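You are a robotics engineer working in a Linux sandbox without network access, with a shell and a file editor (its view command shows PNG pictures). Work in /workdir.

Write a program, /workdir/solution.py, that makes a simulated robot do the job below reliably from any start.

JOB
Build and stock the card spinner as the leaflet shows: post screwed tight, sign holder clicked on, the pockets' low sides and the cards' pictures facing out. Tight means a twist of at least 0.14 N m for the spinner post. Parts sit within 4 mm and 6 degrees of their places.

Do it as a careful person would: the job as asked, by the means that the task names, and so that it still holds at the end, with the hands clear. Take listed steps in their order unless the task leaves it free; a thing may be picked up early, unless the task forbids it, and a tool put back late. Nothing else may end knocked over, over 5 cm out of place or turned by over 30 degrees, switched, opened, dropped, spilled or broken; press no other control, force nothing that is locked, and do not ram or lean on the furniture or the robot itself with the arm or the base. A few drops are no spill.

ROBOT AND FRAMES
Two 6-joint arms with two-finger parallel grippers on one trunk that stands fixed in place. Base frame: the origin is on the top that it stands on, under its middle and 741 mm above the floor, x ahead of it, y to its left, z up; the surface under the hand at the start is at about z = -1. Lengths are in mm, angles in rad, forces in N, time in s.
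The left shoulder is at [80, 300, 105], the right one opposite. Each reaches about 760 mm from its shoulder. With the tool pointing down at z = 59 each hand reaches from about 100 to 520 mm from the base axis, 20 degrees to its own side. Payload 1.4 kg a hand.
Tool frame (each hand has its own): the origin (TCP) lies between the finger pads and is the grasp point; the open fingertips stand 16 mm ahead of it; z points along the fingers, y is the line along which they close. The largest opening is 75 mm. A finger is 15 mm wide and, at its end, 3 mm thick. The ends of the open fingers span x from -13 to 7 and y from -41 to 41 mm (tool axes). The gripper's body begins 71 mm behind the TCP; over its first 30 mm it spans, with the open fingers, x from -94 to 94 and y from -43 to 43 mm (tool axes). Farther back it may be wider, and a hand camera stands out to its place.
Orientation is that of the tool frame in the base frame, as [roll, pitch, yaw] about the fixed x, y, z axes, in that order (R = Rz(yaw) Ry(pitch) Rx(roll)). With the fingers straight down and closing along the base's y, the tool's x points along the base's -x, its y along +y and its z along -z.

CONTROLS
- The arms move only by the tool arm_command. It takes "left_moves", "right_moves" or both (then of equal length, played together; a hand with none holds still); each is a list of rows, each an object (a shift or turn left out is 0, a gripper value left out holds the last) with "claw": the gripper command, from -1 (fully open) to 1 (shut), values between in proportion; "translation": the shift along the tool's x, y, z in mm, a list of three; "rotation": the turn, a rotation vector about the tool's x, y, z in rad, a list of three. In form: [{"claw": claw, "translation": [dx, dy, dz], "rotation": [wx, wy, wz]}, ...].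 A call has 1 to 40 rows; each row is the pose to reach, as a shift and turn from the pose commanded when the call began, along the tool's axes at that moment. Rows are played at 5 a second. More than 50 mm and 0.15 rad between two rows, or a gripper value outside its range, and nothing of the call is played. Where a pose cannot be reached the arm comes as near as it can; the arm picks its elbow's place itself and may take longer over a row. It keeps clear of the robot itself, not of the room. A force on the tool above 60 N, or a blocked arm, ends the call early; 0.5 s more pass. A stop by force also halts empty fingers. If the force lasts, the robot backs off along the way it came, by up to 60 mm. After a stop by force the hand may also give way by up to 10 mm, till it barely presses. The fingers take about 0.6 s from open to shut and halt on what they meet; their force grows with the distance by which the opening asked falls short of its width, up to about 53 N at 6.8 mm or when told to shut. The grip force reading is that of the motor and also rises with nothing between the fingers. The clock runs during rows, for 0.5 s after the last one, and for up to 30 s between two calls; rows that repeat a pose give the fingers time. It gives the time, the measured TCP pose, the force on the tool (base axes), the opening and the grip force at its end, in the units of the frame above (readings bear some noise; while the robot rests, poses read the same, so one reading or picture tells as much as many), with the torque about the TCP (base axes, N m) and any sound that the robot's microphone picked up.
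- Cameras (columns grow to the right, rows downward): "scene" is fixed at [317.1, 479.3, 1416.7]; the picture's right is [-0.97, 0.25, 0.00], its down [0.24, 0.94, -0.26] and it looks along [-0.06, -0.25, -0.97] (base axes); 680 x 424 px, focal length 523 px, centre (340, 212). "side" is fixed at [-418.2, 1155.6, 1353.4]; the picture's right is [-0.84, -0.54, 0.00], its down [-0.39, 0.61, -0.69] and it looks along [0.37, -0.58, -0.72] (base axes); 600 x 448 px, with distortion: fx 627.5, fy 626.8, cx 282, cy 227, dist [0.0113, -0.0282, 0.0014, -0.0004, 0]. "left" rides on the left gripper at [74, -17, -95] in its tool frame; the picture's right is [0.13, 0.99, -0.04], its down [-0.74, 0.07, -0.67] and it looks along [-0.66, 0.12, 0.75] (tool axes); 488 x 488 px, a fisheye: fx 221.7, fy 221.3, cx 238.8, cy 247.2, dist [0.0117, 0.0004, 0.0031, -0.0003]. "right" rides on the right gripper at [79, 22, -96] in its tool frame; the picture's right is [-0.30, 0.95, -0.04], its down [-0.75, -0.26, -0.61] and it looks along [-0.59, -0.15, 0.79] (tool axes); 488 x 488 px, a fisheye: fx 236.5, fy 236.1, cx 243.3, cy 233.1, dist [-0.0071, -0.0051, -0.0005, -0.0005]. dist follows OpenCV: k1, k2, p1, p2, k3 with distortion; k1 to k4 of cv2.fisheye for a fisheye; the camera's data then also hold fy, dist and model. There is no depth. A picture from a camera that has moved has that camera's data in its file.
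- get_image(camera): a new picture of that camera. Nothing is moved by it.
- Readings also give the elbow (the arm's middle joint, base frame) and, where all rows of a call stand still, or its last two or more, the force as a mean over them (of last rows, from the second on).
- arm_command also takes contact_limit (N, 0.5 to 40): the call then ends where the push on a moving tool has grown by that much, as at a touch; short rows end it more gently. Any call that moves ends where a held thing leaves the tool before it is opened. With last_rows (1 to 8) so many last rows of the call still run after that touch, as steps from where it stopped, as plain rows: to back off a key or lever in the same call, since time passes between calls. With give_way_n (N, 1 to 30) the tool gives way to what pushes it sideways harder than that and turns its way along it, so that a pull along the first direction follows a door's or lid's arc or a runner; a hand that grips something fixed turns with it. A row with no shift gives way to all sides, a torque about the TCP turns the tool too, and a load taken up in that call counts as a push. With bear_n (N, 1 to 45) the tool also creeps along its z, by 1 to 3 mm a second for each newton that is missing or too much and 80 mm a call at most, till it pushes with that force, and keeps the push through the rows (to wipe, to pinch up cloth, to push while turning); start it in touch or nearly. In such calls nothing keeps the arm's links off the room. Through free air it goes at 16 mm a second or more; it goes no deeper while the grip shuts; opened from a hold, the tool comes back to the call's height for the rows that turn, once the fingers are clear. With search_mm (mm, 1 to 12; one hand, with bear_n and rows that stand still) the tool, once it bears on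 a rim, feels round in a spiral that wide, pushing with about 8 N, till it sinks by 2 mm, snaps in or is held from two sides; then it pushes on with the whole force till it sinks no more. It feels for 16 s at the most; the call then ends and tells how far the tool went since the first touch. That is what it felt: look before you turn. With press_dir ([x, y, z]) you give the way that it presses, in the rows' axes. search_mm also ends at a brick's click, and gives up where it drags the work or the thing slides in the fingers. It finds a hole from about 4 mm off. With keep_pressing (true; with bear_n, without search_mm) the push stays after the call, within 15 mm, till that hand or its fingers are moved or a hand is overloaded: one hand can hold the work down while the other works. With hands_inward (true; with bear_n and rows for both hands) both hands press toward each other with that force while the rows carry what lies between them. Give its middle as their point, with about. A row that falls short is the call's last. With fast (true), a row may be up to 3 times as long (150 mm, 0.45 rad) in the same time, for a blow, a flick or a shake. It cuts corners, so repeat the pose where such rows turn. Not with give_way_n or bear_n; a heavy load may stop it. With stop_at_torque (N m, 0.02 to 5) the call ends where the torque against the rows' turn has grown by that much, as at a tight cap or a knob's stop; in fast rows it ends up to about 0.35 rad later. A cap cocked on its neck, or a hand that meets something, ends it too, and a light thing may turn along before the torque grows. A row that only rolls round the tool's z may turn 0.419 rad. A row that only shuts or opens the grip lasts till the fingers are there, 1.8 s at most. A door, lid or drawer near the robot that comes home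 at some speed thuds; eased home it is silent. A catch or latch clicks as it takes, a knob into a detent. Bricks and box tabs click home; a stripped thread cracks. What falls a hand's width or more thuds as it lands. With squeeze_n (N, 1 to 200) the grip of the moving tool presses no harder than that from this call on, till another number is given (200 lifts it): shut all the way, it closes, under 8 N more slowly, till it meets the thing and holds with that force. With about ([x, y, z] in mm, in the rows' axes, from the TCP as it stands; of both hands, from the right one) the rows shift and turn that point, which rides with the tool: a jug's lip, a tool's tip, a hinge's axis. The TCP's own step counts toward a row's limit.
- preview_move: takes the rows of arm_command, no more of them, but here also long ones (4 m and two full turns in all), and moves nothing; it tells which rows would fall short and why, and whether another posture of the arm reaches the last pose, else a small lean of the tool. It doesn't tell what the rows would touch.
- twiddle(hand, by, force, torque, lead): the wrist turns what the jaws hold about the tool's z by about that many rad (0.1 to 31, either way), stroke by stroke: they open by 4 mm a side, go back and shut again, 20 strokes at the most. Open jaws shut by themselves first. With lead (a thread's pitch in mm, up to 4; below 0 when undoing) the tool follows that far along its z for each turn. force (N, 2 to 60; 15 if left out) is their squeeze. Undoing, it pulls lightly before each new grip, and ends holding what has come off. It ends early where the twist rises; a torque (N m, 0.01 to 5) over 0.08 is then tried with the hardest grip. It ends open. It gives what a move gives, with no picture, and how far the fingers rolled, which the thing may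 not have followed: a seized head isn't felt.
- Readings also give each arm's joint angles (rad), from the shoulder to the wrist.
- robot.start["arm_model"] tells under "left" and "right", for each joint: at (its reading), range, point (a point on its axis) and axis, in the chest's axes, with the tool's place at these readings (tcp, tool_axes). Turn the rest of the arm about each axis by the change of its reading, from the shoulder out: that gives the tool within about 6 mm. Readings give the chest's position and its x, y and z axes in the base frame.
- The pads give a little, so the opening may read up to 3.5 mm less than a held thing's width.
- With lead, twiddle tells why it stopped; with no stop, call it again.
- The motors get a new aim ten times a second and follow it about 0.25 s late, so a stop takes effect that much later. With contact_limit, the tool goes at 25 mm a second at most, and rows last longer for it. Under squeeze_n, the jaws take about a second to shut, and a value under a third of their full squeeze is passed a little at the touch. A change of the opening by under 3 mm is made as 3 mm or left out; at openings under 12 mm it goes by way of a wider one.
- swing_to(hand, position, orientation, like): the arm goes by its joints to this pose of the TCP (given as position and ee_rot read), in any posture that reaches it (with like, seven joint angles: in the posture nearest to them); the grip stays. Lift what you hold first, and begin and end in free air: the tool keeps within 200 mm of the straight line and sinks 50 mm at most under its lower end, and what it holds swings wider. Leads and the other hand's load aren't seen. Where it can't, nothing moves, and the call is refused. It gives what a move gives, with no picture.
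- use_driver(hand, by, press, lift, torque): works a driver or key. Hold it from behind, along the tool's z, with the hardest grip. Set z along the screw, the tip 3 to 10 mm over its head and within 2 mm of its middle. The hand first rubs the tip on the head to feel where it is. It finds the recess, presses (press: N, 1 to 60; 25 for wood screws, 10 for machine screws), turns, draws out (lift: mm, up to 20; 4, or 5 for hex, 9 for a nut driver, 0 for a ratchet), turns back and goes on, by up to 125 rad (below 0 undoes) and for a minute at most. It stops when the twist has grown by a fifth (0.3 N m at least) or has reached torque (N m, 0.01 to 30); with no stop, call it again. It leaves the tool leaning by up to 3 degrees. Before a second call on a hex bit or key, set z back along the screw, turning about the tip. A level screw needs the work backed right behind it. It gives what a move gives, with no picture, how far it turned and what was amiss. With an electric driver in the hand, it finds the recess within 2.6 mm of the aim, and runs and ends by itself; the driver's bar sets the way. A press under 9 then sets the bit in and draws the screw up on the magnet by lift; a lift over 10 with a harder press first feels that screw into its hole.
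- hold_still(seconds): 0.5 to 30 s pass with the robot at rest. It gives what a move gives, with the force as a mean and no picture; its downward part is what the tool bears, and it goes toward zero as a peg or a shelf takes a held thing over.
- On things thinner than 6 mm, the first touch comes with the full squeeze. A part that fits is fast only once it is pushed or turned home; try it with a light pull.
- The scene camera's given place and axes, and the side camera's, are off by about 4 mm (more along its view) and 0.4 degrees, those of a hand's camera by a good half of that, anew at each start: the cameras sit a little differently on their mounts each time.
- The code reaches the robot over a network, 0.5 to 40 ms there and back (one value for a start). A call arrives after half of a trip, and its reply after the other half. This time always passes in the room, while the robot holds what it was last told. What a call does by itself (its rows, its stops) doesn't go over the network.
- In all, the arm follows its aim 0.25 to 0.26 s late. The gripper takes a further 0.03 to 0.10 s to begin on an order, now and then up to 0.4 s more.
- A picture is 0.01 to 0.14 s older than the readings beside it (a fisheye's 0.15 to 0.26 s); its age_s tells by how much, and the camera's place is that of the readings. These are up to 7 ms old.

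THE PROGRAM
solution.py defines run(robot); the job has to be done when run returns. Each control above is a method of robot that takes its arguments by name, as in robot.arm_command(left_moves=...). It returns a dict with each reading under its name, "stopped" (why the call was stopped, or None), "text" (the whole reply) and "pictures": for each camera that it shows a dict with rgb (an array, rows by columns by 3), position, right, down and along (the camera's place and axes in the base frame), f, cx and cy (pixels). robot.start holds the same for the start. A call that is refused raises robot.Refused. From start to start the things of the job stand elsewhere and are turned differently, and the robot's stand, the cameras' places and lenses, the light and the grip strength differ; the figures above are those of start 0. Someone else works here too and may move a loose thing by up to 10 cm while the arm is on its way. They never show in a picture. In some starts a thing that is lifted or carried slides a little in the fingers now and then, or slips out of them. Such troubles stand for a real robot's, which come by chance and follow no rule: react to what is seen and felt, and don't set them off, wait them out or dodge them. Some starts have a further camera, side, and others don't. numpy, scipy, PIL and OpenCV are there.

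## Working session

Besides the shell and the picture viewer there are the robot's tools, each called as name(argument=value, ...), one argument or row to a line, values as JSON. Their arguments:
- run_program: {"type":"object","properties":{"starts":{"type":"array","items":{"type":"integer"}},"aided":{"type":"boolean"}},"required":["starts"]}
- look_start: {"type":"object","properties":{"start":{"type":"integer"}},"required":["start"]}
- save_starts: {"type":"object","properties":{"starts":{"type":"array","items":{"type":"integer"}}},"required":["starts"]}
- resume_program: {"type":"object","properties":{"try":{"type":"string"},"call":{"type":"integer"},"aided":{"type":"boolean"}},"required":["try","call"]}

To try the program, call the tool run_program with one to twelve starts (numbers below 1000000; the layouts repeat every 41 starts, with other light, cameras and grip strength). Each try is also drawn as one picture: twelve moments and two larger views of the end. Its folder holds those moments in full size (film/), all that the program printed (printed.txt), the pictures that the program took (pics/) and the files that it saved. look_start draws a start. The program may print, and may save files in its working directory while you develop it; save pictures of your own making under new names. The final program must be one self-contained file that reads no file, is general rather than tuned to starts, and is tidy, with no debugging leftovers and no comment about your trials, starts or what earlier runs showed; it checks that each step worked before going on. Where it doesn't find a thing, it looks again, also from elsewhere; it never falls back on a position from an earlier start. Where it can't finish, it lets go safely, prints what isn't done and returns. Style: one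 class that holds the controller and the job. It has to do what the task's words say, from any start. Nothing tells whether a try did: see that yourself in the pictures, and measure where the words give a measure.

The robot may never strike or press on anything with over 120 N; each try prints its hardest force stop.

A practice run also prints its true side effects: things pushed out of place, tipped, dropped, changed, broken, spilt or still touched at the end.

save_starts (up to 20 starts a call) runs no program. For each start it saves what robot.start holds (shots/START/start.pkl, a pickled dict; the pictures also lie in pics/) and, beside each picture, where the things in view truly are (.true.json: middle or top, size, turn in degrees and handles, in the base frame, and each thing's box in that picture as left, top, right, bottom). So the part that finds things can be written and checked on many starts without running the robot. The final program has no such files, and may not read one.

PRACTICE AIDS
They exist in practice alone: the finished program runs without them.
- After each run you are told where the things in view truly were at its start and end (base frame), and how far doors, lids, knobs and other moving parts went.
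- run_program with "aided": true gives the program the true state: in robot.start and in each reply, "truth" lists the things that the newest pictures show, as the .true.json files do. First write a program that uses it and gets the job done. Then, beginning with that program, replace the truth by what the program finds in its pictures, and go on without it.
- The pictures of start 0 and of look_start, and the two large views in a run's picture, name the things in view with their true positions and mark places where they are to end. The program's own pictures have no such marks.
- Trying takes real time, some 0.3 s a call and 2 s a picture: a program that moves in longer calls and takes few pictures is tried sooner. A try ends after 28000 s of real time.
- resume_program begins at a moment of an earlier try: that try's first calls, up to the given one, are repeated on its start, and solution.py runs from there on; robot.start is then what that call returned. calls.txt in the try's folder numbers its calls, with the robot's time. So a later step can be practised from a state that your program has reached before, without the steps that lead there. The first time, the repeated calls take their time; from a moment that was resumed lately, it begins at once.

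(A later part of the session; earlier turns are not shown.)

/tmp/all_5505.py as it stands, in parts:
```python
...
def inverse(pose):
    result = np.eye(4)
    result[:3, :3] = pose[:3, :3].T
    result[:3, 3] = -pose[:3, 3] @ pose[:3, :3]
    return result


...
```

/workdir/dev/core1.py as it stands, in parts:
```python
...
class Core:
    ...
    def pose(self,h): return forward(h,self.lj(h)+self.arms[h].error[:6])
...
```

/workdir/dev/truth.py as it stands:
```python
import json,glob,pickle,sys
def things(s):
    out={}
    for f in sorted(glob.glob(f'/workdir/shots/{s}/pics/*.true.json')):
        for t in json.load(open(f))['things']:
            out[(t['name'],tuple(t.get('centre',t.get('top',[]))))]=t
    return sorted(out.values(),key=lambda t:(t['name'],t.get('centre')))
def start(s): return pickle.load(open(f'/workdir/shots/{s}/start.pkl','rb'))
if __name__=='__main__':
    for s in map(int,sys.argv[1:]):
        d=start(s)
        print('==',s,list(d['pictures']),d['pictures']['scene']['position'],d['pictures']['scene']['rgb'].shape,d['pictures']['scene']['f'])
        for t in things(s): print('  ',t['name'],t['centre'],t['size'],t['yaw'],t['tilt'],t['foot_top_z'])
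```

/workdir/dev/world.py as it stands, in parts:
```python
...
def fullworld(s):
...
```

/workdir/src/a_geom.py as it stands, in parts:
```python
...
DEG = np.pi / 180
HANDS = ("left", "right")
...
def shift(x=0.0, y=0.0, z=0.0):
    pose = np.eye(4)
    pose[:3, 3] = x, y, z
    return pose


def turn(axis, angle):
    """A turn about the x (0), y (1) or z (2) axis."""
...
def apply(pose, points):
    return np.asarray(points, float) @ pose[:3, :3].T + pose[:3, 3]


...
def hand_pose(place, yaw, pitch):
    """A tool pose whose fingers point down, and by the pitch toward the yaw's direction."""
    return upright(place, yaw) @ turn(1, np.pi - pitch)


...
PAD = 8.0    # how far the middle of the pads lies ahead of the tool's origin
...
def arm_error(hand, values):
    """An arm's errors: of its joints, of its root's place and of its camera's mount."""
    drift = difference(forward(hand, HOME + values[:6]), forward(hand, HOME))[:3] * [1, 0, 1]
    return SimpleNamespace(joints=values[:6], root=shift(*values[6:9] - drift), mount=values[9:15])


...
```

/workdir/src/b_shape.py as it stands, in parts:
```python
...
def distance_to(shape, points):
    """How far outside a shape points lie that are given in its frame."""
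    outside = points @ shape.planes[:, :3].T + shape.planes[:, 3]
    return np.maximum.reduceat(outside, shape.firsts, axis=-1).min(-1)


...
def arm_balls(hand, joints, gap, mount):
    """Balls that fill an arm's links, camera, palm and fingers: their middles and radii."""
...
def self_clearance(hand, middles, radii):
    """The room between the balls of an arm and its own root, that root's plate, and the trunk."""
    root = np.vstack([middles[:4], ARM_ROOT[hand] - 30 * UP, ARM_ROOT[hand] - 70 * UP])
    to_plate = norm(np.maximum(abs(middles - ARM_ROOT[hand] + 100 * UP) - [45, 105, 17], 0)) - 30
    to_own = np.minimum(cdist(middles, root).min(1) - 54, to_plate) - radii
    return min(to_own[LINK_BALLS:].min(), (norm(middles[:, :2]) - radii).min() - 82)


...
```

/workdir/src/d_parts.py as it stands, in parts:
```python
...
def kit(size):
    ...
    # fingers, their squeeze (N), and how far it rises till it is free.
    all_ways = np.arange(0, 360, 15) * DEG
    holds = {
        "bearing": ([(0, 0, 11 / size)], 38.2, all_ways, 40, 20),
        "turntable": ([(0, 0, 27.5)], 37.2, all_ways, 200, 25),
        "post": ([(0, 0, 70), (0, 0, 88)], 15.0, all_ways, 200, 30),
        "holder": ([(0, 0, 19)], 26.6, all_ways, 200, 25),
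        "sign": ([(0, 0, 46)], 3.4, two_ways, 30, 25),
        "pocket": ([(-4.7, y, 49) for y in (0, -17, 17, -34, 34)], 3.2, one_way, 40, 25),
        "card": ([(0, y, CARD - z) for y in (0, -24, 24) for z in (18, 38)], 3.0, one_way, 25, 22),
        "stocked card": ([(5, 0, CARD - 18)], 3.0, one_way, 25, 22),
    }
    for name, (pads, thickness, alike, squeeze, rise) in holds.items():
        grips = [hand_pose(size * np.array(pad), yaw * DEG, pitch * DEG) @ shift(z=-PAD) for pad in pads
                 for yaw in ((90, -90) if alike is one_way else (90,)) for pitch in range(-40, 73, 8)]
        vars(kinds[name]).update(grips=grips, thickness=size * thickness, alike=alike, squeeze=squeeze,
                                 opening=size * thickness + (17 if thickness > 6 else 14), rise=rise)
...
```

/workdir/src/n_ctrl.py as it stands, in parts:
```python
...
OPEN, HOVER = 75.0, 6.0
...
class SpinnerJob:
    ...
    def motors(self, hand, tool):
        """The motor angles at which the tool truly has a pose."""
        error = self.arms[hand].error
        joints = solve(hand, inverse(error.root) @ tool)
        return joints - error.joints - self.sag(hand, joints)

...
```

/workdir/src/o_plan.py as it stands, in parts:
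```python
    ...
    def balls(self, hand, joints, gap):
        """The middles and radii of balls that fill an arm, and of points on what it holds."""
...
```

```bash
cd /workdir && sed -i 's/\[(-4.7, y, 49) for y in/[(-4.7, y, 54) for y in/' src/d_parts.py && cd dev; export OMP_NUM_THREADS=1 OPENBLAS_NUM_THREADS=1; (for s in 1 2 3 4 5; do python3 t24.py $s 36 40; done & for s in 6 7 8 9 10; do python3 t24.py $s 36 40; done; wait)
```

```text
36 90 l0|l0|l0|l0l0l0l1STUCK 8
40 90 l0|l0|l0|l0l0l0(-12)l0STUCK 10
36 90 l0|l0|l0|l0l0l0l0(-48)l2|l1l1(24)l0(72)l0(100/144)(48)l0|l0|l0>boardl1| 26
40 90 l0|l0|l0|l0l0l0l1STUCK 9
36 90 l0|l0|l0|l0l0l0(12)l0STUCK 9
36 90 l1|l0|l0|l0l0l0l0l2|l1(48)l0(72)l0(72)l0(72)l0|l0|l0>boardl1| 26
40 90 l0|l0|l0|l0l0l1l2STUCK 9
40 90 l1|l0|l0|l0l0l0l1(-60)l2|l1l1(48)l0l1(72)l0|l0|l0>boardl1| 21
36 90 l1|l0|l0|l0l0l0l0l2|l1l0l1(48)l0(-96)l0|l0|l3| 17
36 90 l0|l0|l0|l0l0l0l1STUCK 8
40 90 l0|l0|l0|l0l0l0(-48)l2STUCK 10
36 90 l0|l0|l0|l0l0l0(48)l0STUCK 9
40 90 l0|l0|l0|l0l0l1l1(36)l2|l1(36)l0(72)l0(72)l0(84)l0|l0|l0>boardl1| 26
40 90 l0|l0|l0|l0l0l0l1l3|l1l1l1(36)l1(48)l0|l0|l0>rackl1| 18
36 90 l0|l0|l0|l0l0l1(24)l0(72)l2|l1l1l1l1(72)l0|l0|l0>boardl1| 21
40 90 l0|l0|l0|l0l0l1l2STUCK 9
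36 90 l0|l0|l0|l0l0l0l0(36)l2|l0l1l0l1(72)l0|l0|l0>boardl1| 20
36 90 l0|l0|l0|l0l0l0(72)l0(36)l2|l1l0l1(-36)l0(-60)l0|l0|l0>boardl1| 22
40 90 l0|l0|l0|l0l0l1l1(-108)l2|l1l1(24)l1(-84)l0(-132)l0|l0|l0>rackl1| 24
40 90 l0|l0|l0|l0l0l0l2STUCK 9
```

```bash
cd /workdir/dev; sed -n '/^def finger(/,/^def arm_bodies/p' ../src/b_shape.py; cat > t32.py <<'E'
from world import *
for s in map(int,sys.argv[2:]):
  job=fullworld(s);R=np.random.default_rng(int(sys.argv[1])+s)
  for h in HANDS: job.arms[h].error=arm_error(h,np.r_[R.normal(size=6)*[.3,.3,.4,3,1.5,1.5]*DEG,np.zeros(9)])
  t=min(job.pockets,key=lambda t:t.pose[0,3])
  job.things=[x for x in job.things if x is t or not any(x is y for y in job.pockets)]
  for flip,h,yaw in((0,'left',-90),(np.pi,'left',90)):
    for y,p in((0,0),(0,4),(0,8),(0,12),(-17,8),(17,8)):
      tool=t.pose@turn(2,flip)@hand_pose(job.size*np.array([-4.7,y,54]),yaw*DEG,p*DEG)@shift(z=-PAD);out=''
      for z in(0,25,31):
        j=job.motors(h,shift(z=z)@tool);m,r=job.balls(h,j,17)
        c=[(round((D:=distance_to(x.kind.shape,apply(inverse(x.pose),m))-r).min(),1),x.kind.name,int(D.argmin())) for x in job.things if x is not t]
        out+=' | %s %s %d'%min(c)+' own %.0f/%.0f'%(self_clearance(h,m,r),self_clearance(h,*arm_balls(h,j,OPEN,job.arms[h].mount)))
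      print(s,round(flip),y,p,out)
E
python3 t32.py 1 36 40
```

```text
def finger(side):
    """A finger, with its pad in the plane y = 0."""
    sections = [[(x, side * y, z) for x in (back, 6.5) for y in (0, thickness)]
                for z, back, thickness in FINGER]
    return shape_of([hull(a + b) for a, b in zip(sections, sections[1:])])


FINGERS = {side: finger(side) for side in (-1, 1)}
PALM = shape_of([box((-95, 8), (-50, 50), (-82, -57)), box((-76, -13), (-31, 31), (-200, -82))])


def gripper(tool, gap):
    """A gripper's bodies."""
    return [(PALM, tool)] + [(FINGERS[side], tool @ shift(y=side * gap / 2)) for side in FINGERS]


def finger_balls():
    """Balls that fill the finger on the tool's +y side."""
    balls = [(x, y, -64, 8) for x in np.linspace(-87, 0, 7) for y in (8, 28)]
    for z in (13, 9, 4, -2, -9, -17, -27, -38, -48):
        back, thickness = (np.interp(-z, -FINGER[:, 0], FINGER[:, i]) for i in (1, 2))
        radius = thickness / 2
        balls += [(x, radius, z, radius) for x in np.linspace(back + 1.3 * radius, 6.5 - radius, 4)]
    return np.array(balls)


LINK_BALLS = 12
FINGER_BALLS = finger_balls()
PALM_BALLS = np.array([(x, y, -72, 12) for x in np.linspace(-83, -5, 6) for y in (-31, -15, 0, 15, 31)]
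                      + [(-44, 0, -110, 34), (-44, 0, -150, 34), (-78, 0, -95, 18)])


def arm_balls(hand, joints, gap, mount):
    """Balls that fill an arm's links, camera, palm and fingers: their middles and radii."""
    places, axes, tool = chain(hand, joints)
    fingers, camera = FINGER_BALLS + [0, gap / 2, 0, 0], apply(mount, -12 * UP)
    balls = np.vstack([np.r_[camera, 18], np.linspace((-5, 0, -126, 7), np.r_[camera, 7], 7)[:-1],
                       PALM_BALLS, fingers, fingers * [1, -1, 1, 1]])
    links = np.vstack([np.linspace(places[1], places[2], 5), np.linspace(places[2], places[3], 6)[1:],
                       places[4], places[4] + 55 * axes[4]])
    return np.vstack([links, apply(tool, balls[:, :3])]), np.r_[[46] * LINK_BALLS, balls[:, 3]]


def self_clearance(hand, middles, radii):
    """The room between the balls of an arm and its own root, that root's plate, and the trunk."""
    root = np.vstack([middles[:4], ARM_ROOT[hand] - 30 * UP, ARM_ROOT[hand] - 70 * UP])
    to_plate = norm(np.maximum(abs(middles - ARM_ROOT[hand] + 100 * UP) - [45, 105, 17], 0)) - 30
    to_own = np.minimum(cdist(middles, root).min(1) - 54, to_plate) - radii
    return min(to_own[LINK_BALLS:].min(), (norm(middles[:, :2]) - radii).min() - 82)


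LINK = shape_of([box((-40, 295), (-42, 42), (-42, 70))])
WRIST_LINK = shape_of([box((-40, 110), (-42, 42), (-40, 100))])
PEDESTAL = shape_of([box((-50, 55), (-55, 55), (-120, 40)), box((-45, 45), (-105, 105), (-120, -83))])


def arm_bodies(hand, joints, gap, root):
36 0 0 0  | 1.2 card 98 own 7/10 | 3.7 card 98 own 14/16 | 7.1 card 98 own 17/18
36 0 0 4  | 0.9 card 98 own 4/8 | 6.9 card 98 own 10/12 | 10.1 card 98 own 12/14
36 0 0 8  | 4.9 card 98 own 2/7 | 7.3 card 98 own 6/9 | 13.2 card 98 own 8/11
36 0 0 12  | 8.3 card 98 own -2/-2 | 10.1 card 98 own 3/6 | 15.7 card 148 own 4/8
36 0 -17 8  | 0.7 card 98 own 13/18 | 2.4 card 94 own 16/20 | 7.0 card 94 own 18/21
36 0 17 8  | 11.4 card 55 own -8/-4 | 19.9 card 98 own -3/-1 | 19.9 card 98 own -1/1
36 3 0 0  | -4.0 card 98 own 10/13 | 1.3 card 98 own 17/19 | 6.7 card 148 own 20/21
36 3 0 4  | -0.5 card 98 own 8/11 | 4.7 card 98 own 13/15 | 10.1 card 148 own 15/17
36 3 0 8  | 3.8 card 98 own 6/10 | 7.3 card 148 own 9/12 | 13.3 card 148 own 11/14
36 3 0 12  | 8.3 card 98 own 2/2 | 10.2 card 148 own 7/10 | 16.2 card 148 own 8/11
36 3 -17 8  | 12.0 card 55 own -3/0 | 19.9 card 98 own 1/3 | 19.9 card 98 own 3/5
36 3 17 8  | -3.5 card 98 own 16/20 | 2.3 card 94 own 19/22 | 4.5 card 94 own 21/24
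40 0 0 0  | -4.0 card 98 own 5/9 | 4.1 card 98 own 12/15 | 10.1 card 98 own 15/17
40 0 0 4  | -0.6 card 98 own 2/7 | 7.6 card 98 own 7/11 | 11.0 card 98 own 10/13
40 0 0 8  | 3.6 card 98 own -0/5 | 10.8 card 98 own 3/7 | 13.8 card 98 own 5/9
40 0 0 12  | 8.1 card 98 own -6/-4 | 11.0 card 98 own -0/4 | 16.6 card 98 own 1/6
40 0 -17 8  | -4.5 card 98 own 11/16 | 1.6 card 94 own 14/18 | 7.4 card 94 own 15/20
40 0 17 8  | 11.9 card 55 own -11/-6 | 19.1 card 98 own -7/-3 | 19.1 card 98 own -4/-1
40 3 0 0  | -0.1 card 98 own 7/11 | 1.8 card 98 own 14/17 | 7.8 card 98 own 16/19
40 3 0 4  | 0.2 card 98 own 4/9 | 5.2 card 98 own 9/13 | 11.2 card 98 own 12/15
40 3 0 8  | 3.4 card 98 own 2/7 | 8.4 card 98 own 6/9 | 13.7 card 148 own 7/11
40 3 0 12  | 7.9 card 98 own -3/-1 | 11.3 card 98 own 2/7 | 16.6 card 148 own 4/8
40 3 -17 8  | 11.8 card 104 own -8/-4 | 19.1 card 98 own -4/-1 | 19.1 card 98 own -2/1
40 3 17 8  | 0.4 card 98 own 13/18 | 3.2 card 94 own 16/20 | 6.6 card 94 own 17/21
```

```bash
cd /workdir && wc -l src/*.py && cat src/p_hand.py
```

```text
   286 src/a_geom.py
   193 src/b_shape.py
   205 src/c_fit.py
   107 src/d_parts.py
   205 src/n_ctrl.py
   328 src/o_plan.py
   185 src/p_hand.py
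   217 src/q_job.py
   182 src/r_steps.py
    10 src/x_run.py
    63 src/y_dev.py
  1981 total

    # ------------------------------------------------------------------------ planning a move

    def strain(self, hand, tool, gap, touching):
        """How near a tool pose brings an arm to the end of its reach, or to other things, and how
        much lower it takes one finger than the other."""
        joints = self.motors(hand, tool)
        room = joint_room(joints)
        clearance = self.clearance(hand, joints, gap, touching=touching) if room > 0.03 else 0
        if clearance < 2:
            return np.inf
        stretch = norm(chain(hand, joints)[0][3] - ARM_ROOT[hand])
        return (3 * max(0, 1 - clearance / 16) ** 2 + max(0, 1 - room / 0.2) ** 2
                + max(0, stretch - 400) / 100 + 0.3 * joints[4] ** 2 + 30 * max(0, abs(tool[2, 1]) - 0.1))

    def way_out(self, hand, kind, pose, grip, touching=()):
        """The strain and the pose at which the open fingers are clear of a thing: above it, drawn
        back from it, or beside it."""
        tool = pose @ grip
        height = apply(pose, kind.shape.corners)[:, 2].max() - apply(tool, PAD * UP)[2] + 22
        width = 18 - apply(inverse(grip), kind.shape.corners)[:, 0].min()
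        ways = [(0.0, height * UP), (0.0, tool[:3, 2] * height / tool[2, 2]),
                (1.0, -width * unit(tool[:3, 0] * [1, 1, 0]) / abs(tool[2, 2]))]
        best = np.inf, shift(z=height) @ tool
        for detour, way in ways:
            if detour < best[0]:
                clear = shift(*way) @ tool
                best = min(best, (detour + self.strain(hand, clear, kind.opening, touching), clear), key=FIRST)
        return best

    def awkwardness(self, hand, kind, pose, grip, rise, touching):
        """The greatest strain in gripping a thing at a pose, lifting it there and leaving it."""
        worst = 0
        for height in (rise, 0):
            worst = max(worst, self.strain(hand, shift(z=height) @ pose @ grip, kind.opening, touching))
            if worst == np.inf:
                return worst
        return max(worst, self.way_out(hand, kind, pose, grip, touching)[0])

    def stack(self, thing):
        """A thing and all that sits on it."""
        return [thing] + [each for other in self.things if other.on is thing for each in self.stack(other)]

    def seats(self, kind):
        """The free seats for a kind of part on the spinner."""
        parts = self.stack(self.foot)
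        taken = [part.pose[:3, 3] for part in parts if part.kind.name.endswith(kind.name)]
        return [SimpleNamespace(on=host, pose=pose, depth=kind.depth)
                for host in parts if host.kind.name == kind.host for pose in kind.seats
                if all(norm((host.pose @ pose)[:3, 3] - place) > 20 for place in taken)]

    def headroom(self, seat):
        """How high over its seat a thing is clear of it."""
        return seat.depth + HOVER + 6 + self.size * (HIGH_WALL - LOW_WALL) * (seat.on.kind.name == "pocket")

    def way_to_take(self, thing, hand, grip):
        """The cost of picking a thing up with a hand and grip, and its turn that the grip is for."""
        kind = thing.kind
        strain, angle = min((self.awkwardness(hand, kind, thing.pose @ turn(2, angle), grip, kind.rise, [thing]), angle)
                            for angle in kind.alike)
        return strain + 2.5 * (1 + grip[2, 2]) + (apply(grip, PAD * UP)[1] / 30) ** 2, angle

    def way_to_place(self, thing, hand, grip, seats):
        """The cost and the seat, of some, to which a hand takes a thing most easily in a grip."""
        return min(((self.awkwardness(hand, thing.kind, seat.on.pose @ seat.pose, grip, self.headroom(seat),
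                                      [thing, seat.on]), seat) for seat in seats), key=FIRST, default=(np.inf, None))

    def plan(self, things, seats, spins=(0.0,)):
        """The least awkward way to take one of some things to one of some seats, after one of
        some turns of the turntable."""
        best, unspun = SimpleNamespace(cost=np.inf), self.turntable.pose
        self.relocate(self.turntable, shift(z=-1000 * (len(spins) > 1)) @ unspun)    # as if spun out of the way
        ways = [(self.way_to_take(thing, hand, grip)[0], thing, hand, grip)
                for thing in things for grip in thing.kind.grips for hand in HANDS]
        for spin in sorted(spins, key=abs):
            self.relocate(self.turntable, unspun @ turn(2, spin))
            toil, placings = (0.8 + 0.2 * abs(spin)) * (spin != 0), {}
            for least, thing, hand, grip in sorted(ways, key=FIRST):
                if least + toil >= best.cost:
                    break
                if (hand, id(grip)) not in placings:
                    placings[hand, id(grip)] = self.way_to_place(thing, hand, grip, seats)
                placing, seat = placings[hand, id(grip)]
                if least + toil + placing < best.cost:
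                    taking, angle = self.way_to_take(thing, hand, grip)
                    if taking + toil + placing < best.cost:
                        seat = SimpleNamespace(**{**vars(seat), "pose": seat.pose @ turn(2, -angle)})
                        best = SimpleNamespace(cost=taking + toil + placing, thing=thing, hand=hand, spin=spin,
                                               seat=seat, grip=turn(2, angle) @ grip)
        self.relocate(self.turntable, unspun)
        return best

    def resting_places(self, thing):
        """Free seats away from the spinner, where a part can be left and gripped anew."""
        kind = thing.kind
        if kind.name in ("pocket", "card"):
            row = CARD_ROW * (kind.name == "card")
            places = [(self.rack, (x, row, RACK), TAB, (0, np.pi)) for x in RACK_PLACES]
        else:
            yaws = np.arange(0, 180, 30) * DEG if kind.name == "sign" else np.arange(0, 360, 90) * DEG
            places = [(self.board, place, 0, yaws) for place in rim(60, 0, 4)[:, :3]]
            places += [(self.rack, (x, 42, RACK), 0, yaws) for x in RACK_PLACES[::2]]
        seats = [SimpleNamespace(on=on, pose=upright(self.size * np.array(place), yaw), depth=self.size * depth)
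                 for on, place, depth, yaws in places for yaw in yaws]
        return [seat for seat in seats
                if all(distance_to(shape, apply(inverse(pose) @ seat.on.pose @ seat.pose, kind.shape.corners)).min() > 12
                       for shape, pose in self.bodies(thing, seat.on))]

    def plan_relay(self, thing, seats, spins):
        """The least awkward way to set a thing down so that it can be taken on to one of some seats."""
        options, pose = [(np.inf, None)], thing.pose
        for place in self.resting_places(thing):
            first = self.plan([thing], [place])
            if first.cost < min(options, key=FIRST)[0]:
                thing.pose = place.on.pose @ place.pose
                options.append((first.cost + self.plan([thing], seats, spins).cost, first))
                thing.pose = pose
        return min(options, key=FIRST)

    def plan_room(self, thing):
        """A way to set the holder or the sign aside, if the stocked spinner would keep the hands from it."""
        pose, places = thing.pose, []
        below = self.holder.kind.seats[0] if thing is self.sign else np.eye(4)
        seats = [SimpleNamespace(on=self.post, pose=below @ each, depth=thing.kind.depth) for each in thing.kind.seats]
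        self.add("stock", self.turntable.pose)
        if min(self.way_to_take(thing, hand, grip)[0] for grip in thing.kind.grips for hand in HANDS) > 2.6:
            for place in self.resting_places(thing):
                thing.pose = place.on.pose @ place.pose
                places += [place] if self.plan([thing], seats).cost < 3 else []
        thing.pose = pose
        self.things.pop()
        return self.plan([thing], places)

    def plan_spin(self, angle):
        """The hand, the pocket or card and the grip that take the turntable farthest toward an
        angle, and the steps of that turn."""
        unspun, steps = self.turntable.pose, []
        options = [(0.0, hand, part, grip) for part in self.stack(self.turntable)[1:] if len(self.stack(part)) == 1
                   for grip in part.kind.grips if abs(apply(grip, PAD * UP)[1]) < 1 for hand in HANDS]
        for step in np.linspace(0, angle, int(abs(angle) / 0.11) + 2):
            self.relocate(self.turntable, unspun @ turn(2, step))
            going = [(max(cost, self.awkwardness(hand, part.kind, part.pose, grip, 0, [part]) + 1 + grip[2, 2]),
                      hand, part, grip) for cost, hand, part, grip in options]
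            going = [option for option in going if option[0] < 3]
            if not going:
                break
            options, steps = going, steps + [step]
        self.relocate(self.turntable, unspun)
        if len(steps) < 2:
            raise RuntimeError("no hand can turn the turntable")
        return *min(options, key=lambda option: option[0] + (option[2].kind.name != "pocket"))[1:], steps

    def plan_regrip(self, thing, last):
        """The hand and the grip, as upright as may be, for pushing a thing farther into its seat;
        failing others, those that held it last."""
        ways = [(99.0, last, inverse(self.arms[last].in_hand))]
        for hand, grip in itertools.product(HANDS, thing.kind.grips):
            cost, angle = self.way_to_take(thing, hand, grip)
            ways.append((cost + 6 * norm(grip[:2, 2]), hand, turn(2, angle) @ grip))
        return min(ways, key=FIRST)[1:]

    def plan_held(self, hand, seats):
        """The way for a thing that is already in a hand: to one of some seats, or else to a resting place."""
        thing, grip = self.arms[hand].held, inverse(self.arms[hand].in_hand)
        cost, seat = self.way_to_place(thing, hand, grip, seats)
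        if cost == np.inf:
            cost, seat = self.way_to_place(thing, hand, grip, self.resting_places(thing))
        return SimpleNamespace(cost=cost, thing=thing, hand=hand, spin=0.0, seat=seat, grip=grip)

    def next_move(self, waiting):
        """The plan for the next of some parts of one kind: to its seat, or to a better place."""
        kind, bare = waiting[0].kind, len(self.stack(self.turntable)) == 1
        seats = self.seats(kind)
        for hand, arm in self.arms.items():
            if arm.held:
                return self.plan_held(hand, seats if arm.held.kind is kind else [])
        for thing in (self.holder, self.sign) if bare and kind.name == "pocket" else ():
            if (move := self.plan_room(thing)).cost < np.inf:
                return move
        spins = np.arange(-168, 181, 12) * DEG if kind.name in ("pocket", "card") and not bare else [0.0]
        move = self.plan(waiting, seats, spins)
        if move.cost > 5:
            cost, relay = min((self.plan_relay(thing, seats, spins) for thing in waiting), key=FIRST)
            move = relay if cost + 1 < move.cost else move
        return move
```

```bash
cd /workdir && cat dev/t24.py && cat dev/t2.py && cat build.sh && cat exp/e10.py
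```

```text
from world import *
for s in [int(x) for x in sys.argv[2:]]:
    job=fullworld(s)
    R=np.random.default_rng(int(sys.argv[1])+s)
    for h in HANDS: job.arms[h].error=arm_error(h,np.r_[R.normal(size=6)*[.3,.3,.4,3,1.5,1.5]*DEG,np.zeros(9)])
    for t in job.pockets+job.cards: t.pose=t.pose@turn(2,np.pi*(R.random()<.3))
    out='%2d %d%d '%(s,job.arms['left'].aim[0]*10,-job.arms['right'].aim[0]*10);t=time.time()
    try:
      for L in([job.bearing],[job.turntable],[job.post],job.pockets,job.cards,[job.holder],[job.sign]):
        for k in range(25):
            W=[x for x in L if not any(x is y for y in job.stack(job.foot))]
            if not W: break
            m=job.next_move(W)
            if m.cost==np.inf: raise RuntimeError('STUCK')
            if m.spin:
                h,part,g,steps=job.plan_spin(m.spin);job.relocate(job.turntable,job.turntable.pose@turn(2,steps[-1]));out+='(%s%d%s)'%('c'*(part.kind.name=='card'),round(steps[-1]/DEG),'' if abs(steps[-1]-m.spin)<.01 else '/%d'%round(m.spin/DEG));continue
            m.thing.pose=m.seat.on.pose@m.seat.pose;m.thing.on=m.seat.on
            if m.seat.on.kind.name=='pocket': m.thing.kind=job.kinds['stocked card']
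            out+='%s%.0f%s'%(m.hand[0],m.cost,'>'+m.seat.on.kind.name if m.seat.on.kind.name in('rack','board') else '')
        out+='|'
    except RuntimeError as e: out+=str(e)
    print(out,int(time.time()-t),flush=True)
from world import *
for s in (range(int(sys.argv[1]),41,2) if len(sys.argv)==2 else map(int,sys.argv[2:])):
    job=fullworld(s)
    if not job: print(s,'no');continue
    out='%2d %d%d '%(s,job.arms['left'].aim[0]*10,-job.arms['right'].aim[0]*10);t=time.time()
    try:
      for L in([job.bearing],[job.turntable],[job.post],job.pockets,job.cards,[job.holder],[job.sign]):
        for k in range(25):
            W=[x for x in L if not any(x is y for y in job.stack(job.foot))]
            if not W: break
            m=job.next_move(W)
            if m.cost==np.inf: raise RuntimeError('STUCK')
            if m.spin:
                h,part,g,steps=job.plan_spin(m.spin);job.relocate(job.turntable,job.turntable.pose@turn(2,steps[-1]));out+='(%s%d%s)'%('c'*(part.kind.name=='card'),round(steps[-1]/DEG),'' if abs(steps[-1]-m.spin)<.01 else '/%d'%round(m.spin/DEG));continue
            m.thing.pose=m.seat.on.pose@m.seat.pose;m.thing.on=m.seat.on
            if m.seat.on.kind.name=='pocket': m.thing.kind=job.kinds['stocked card']
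            out+='%s%.0f%s'%(m.hand[0],m.cost,'>'+m.seat.on.kind.name if m.seat.on.kind.name in('rack','board') else '')
        out+='|'
    except RuntimeError as e: out+=str(e)
    print(out,int(time.time()-t),flush=True)
#!/bin/bash
# build.sh experiment.py [run state] -> dev build ; build.sh -> final build
cd /workdir
if [ -n "$2" ]; then python3 dev/embed.py $2 $3; else echo > exp/blob.py; fi
if [ -n "$1" ]; then cat src/[a-w]_*.py src/y_dev.py exp/blob.py "$1" > solution.py; else cat src/[a-x]_*.py | grep -v '#D$' > solution.py; fi
python3 -m py_compile solution.py
def experiment(job):
    job.survey(); dev_world(job); dev_state(job, 'survey'); job.build()
```

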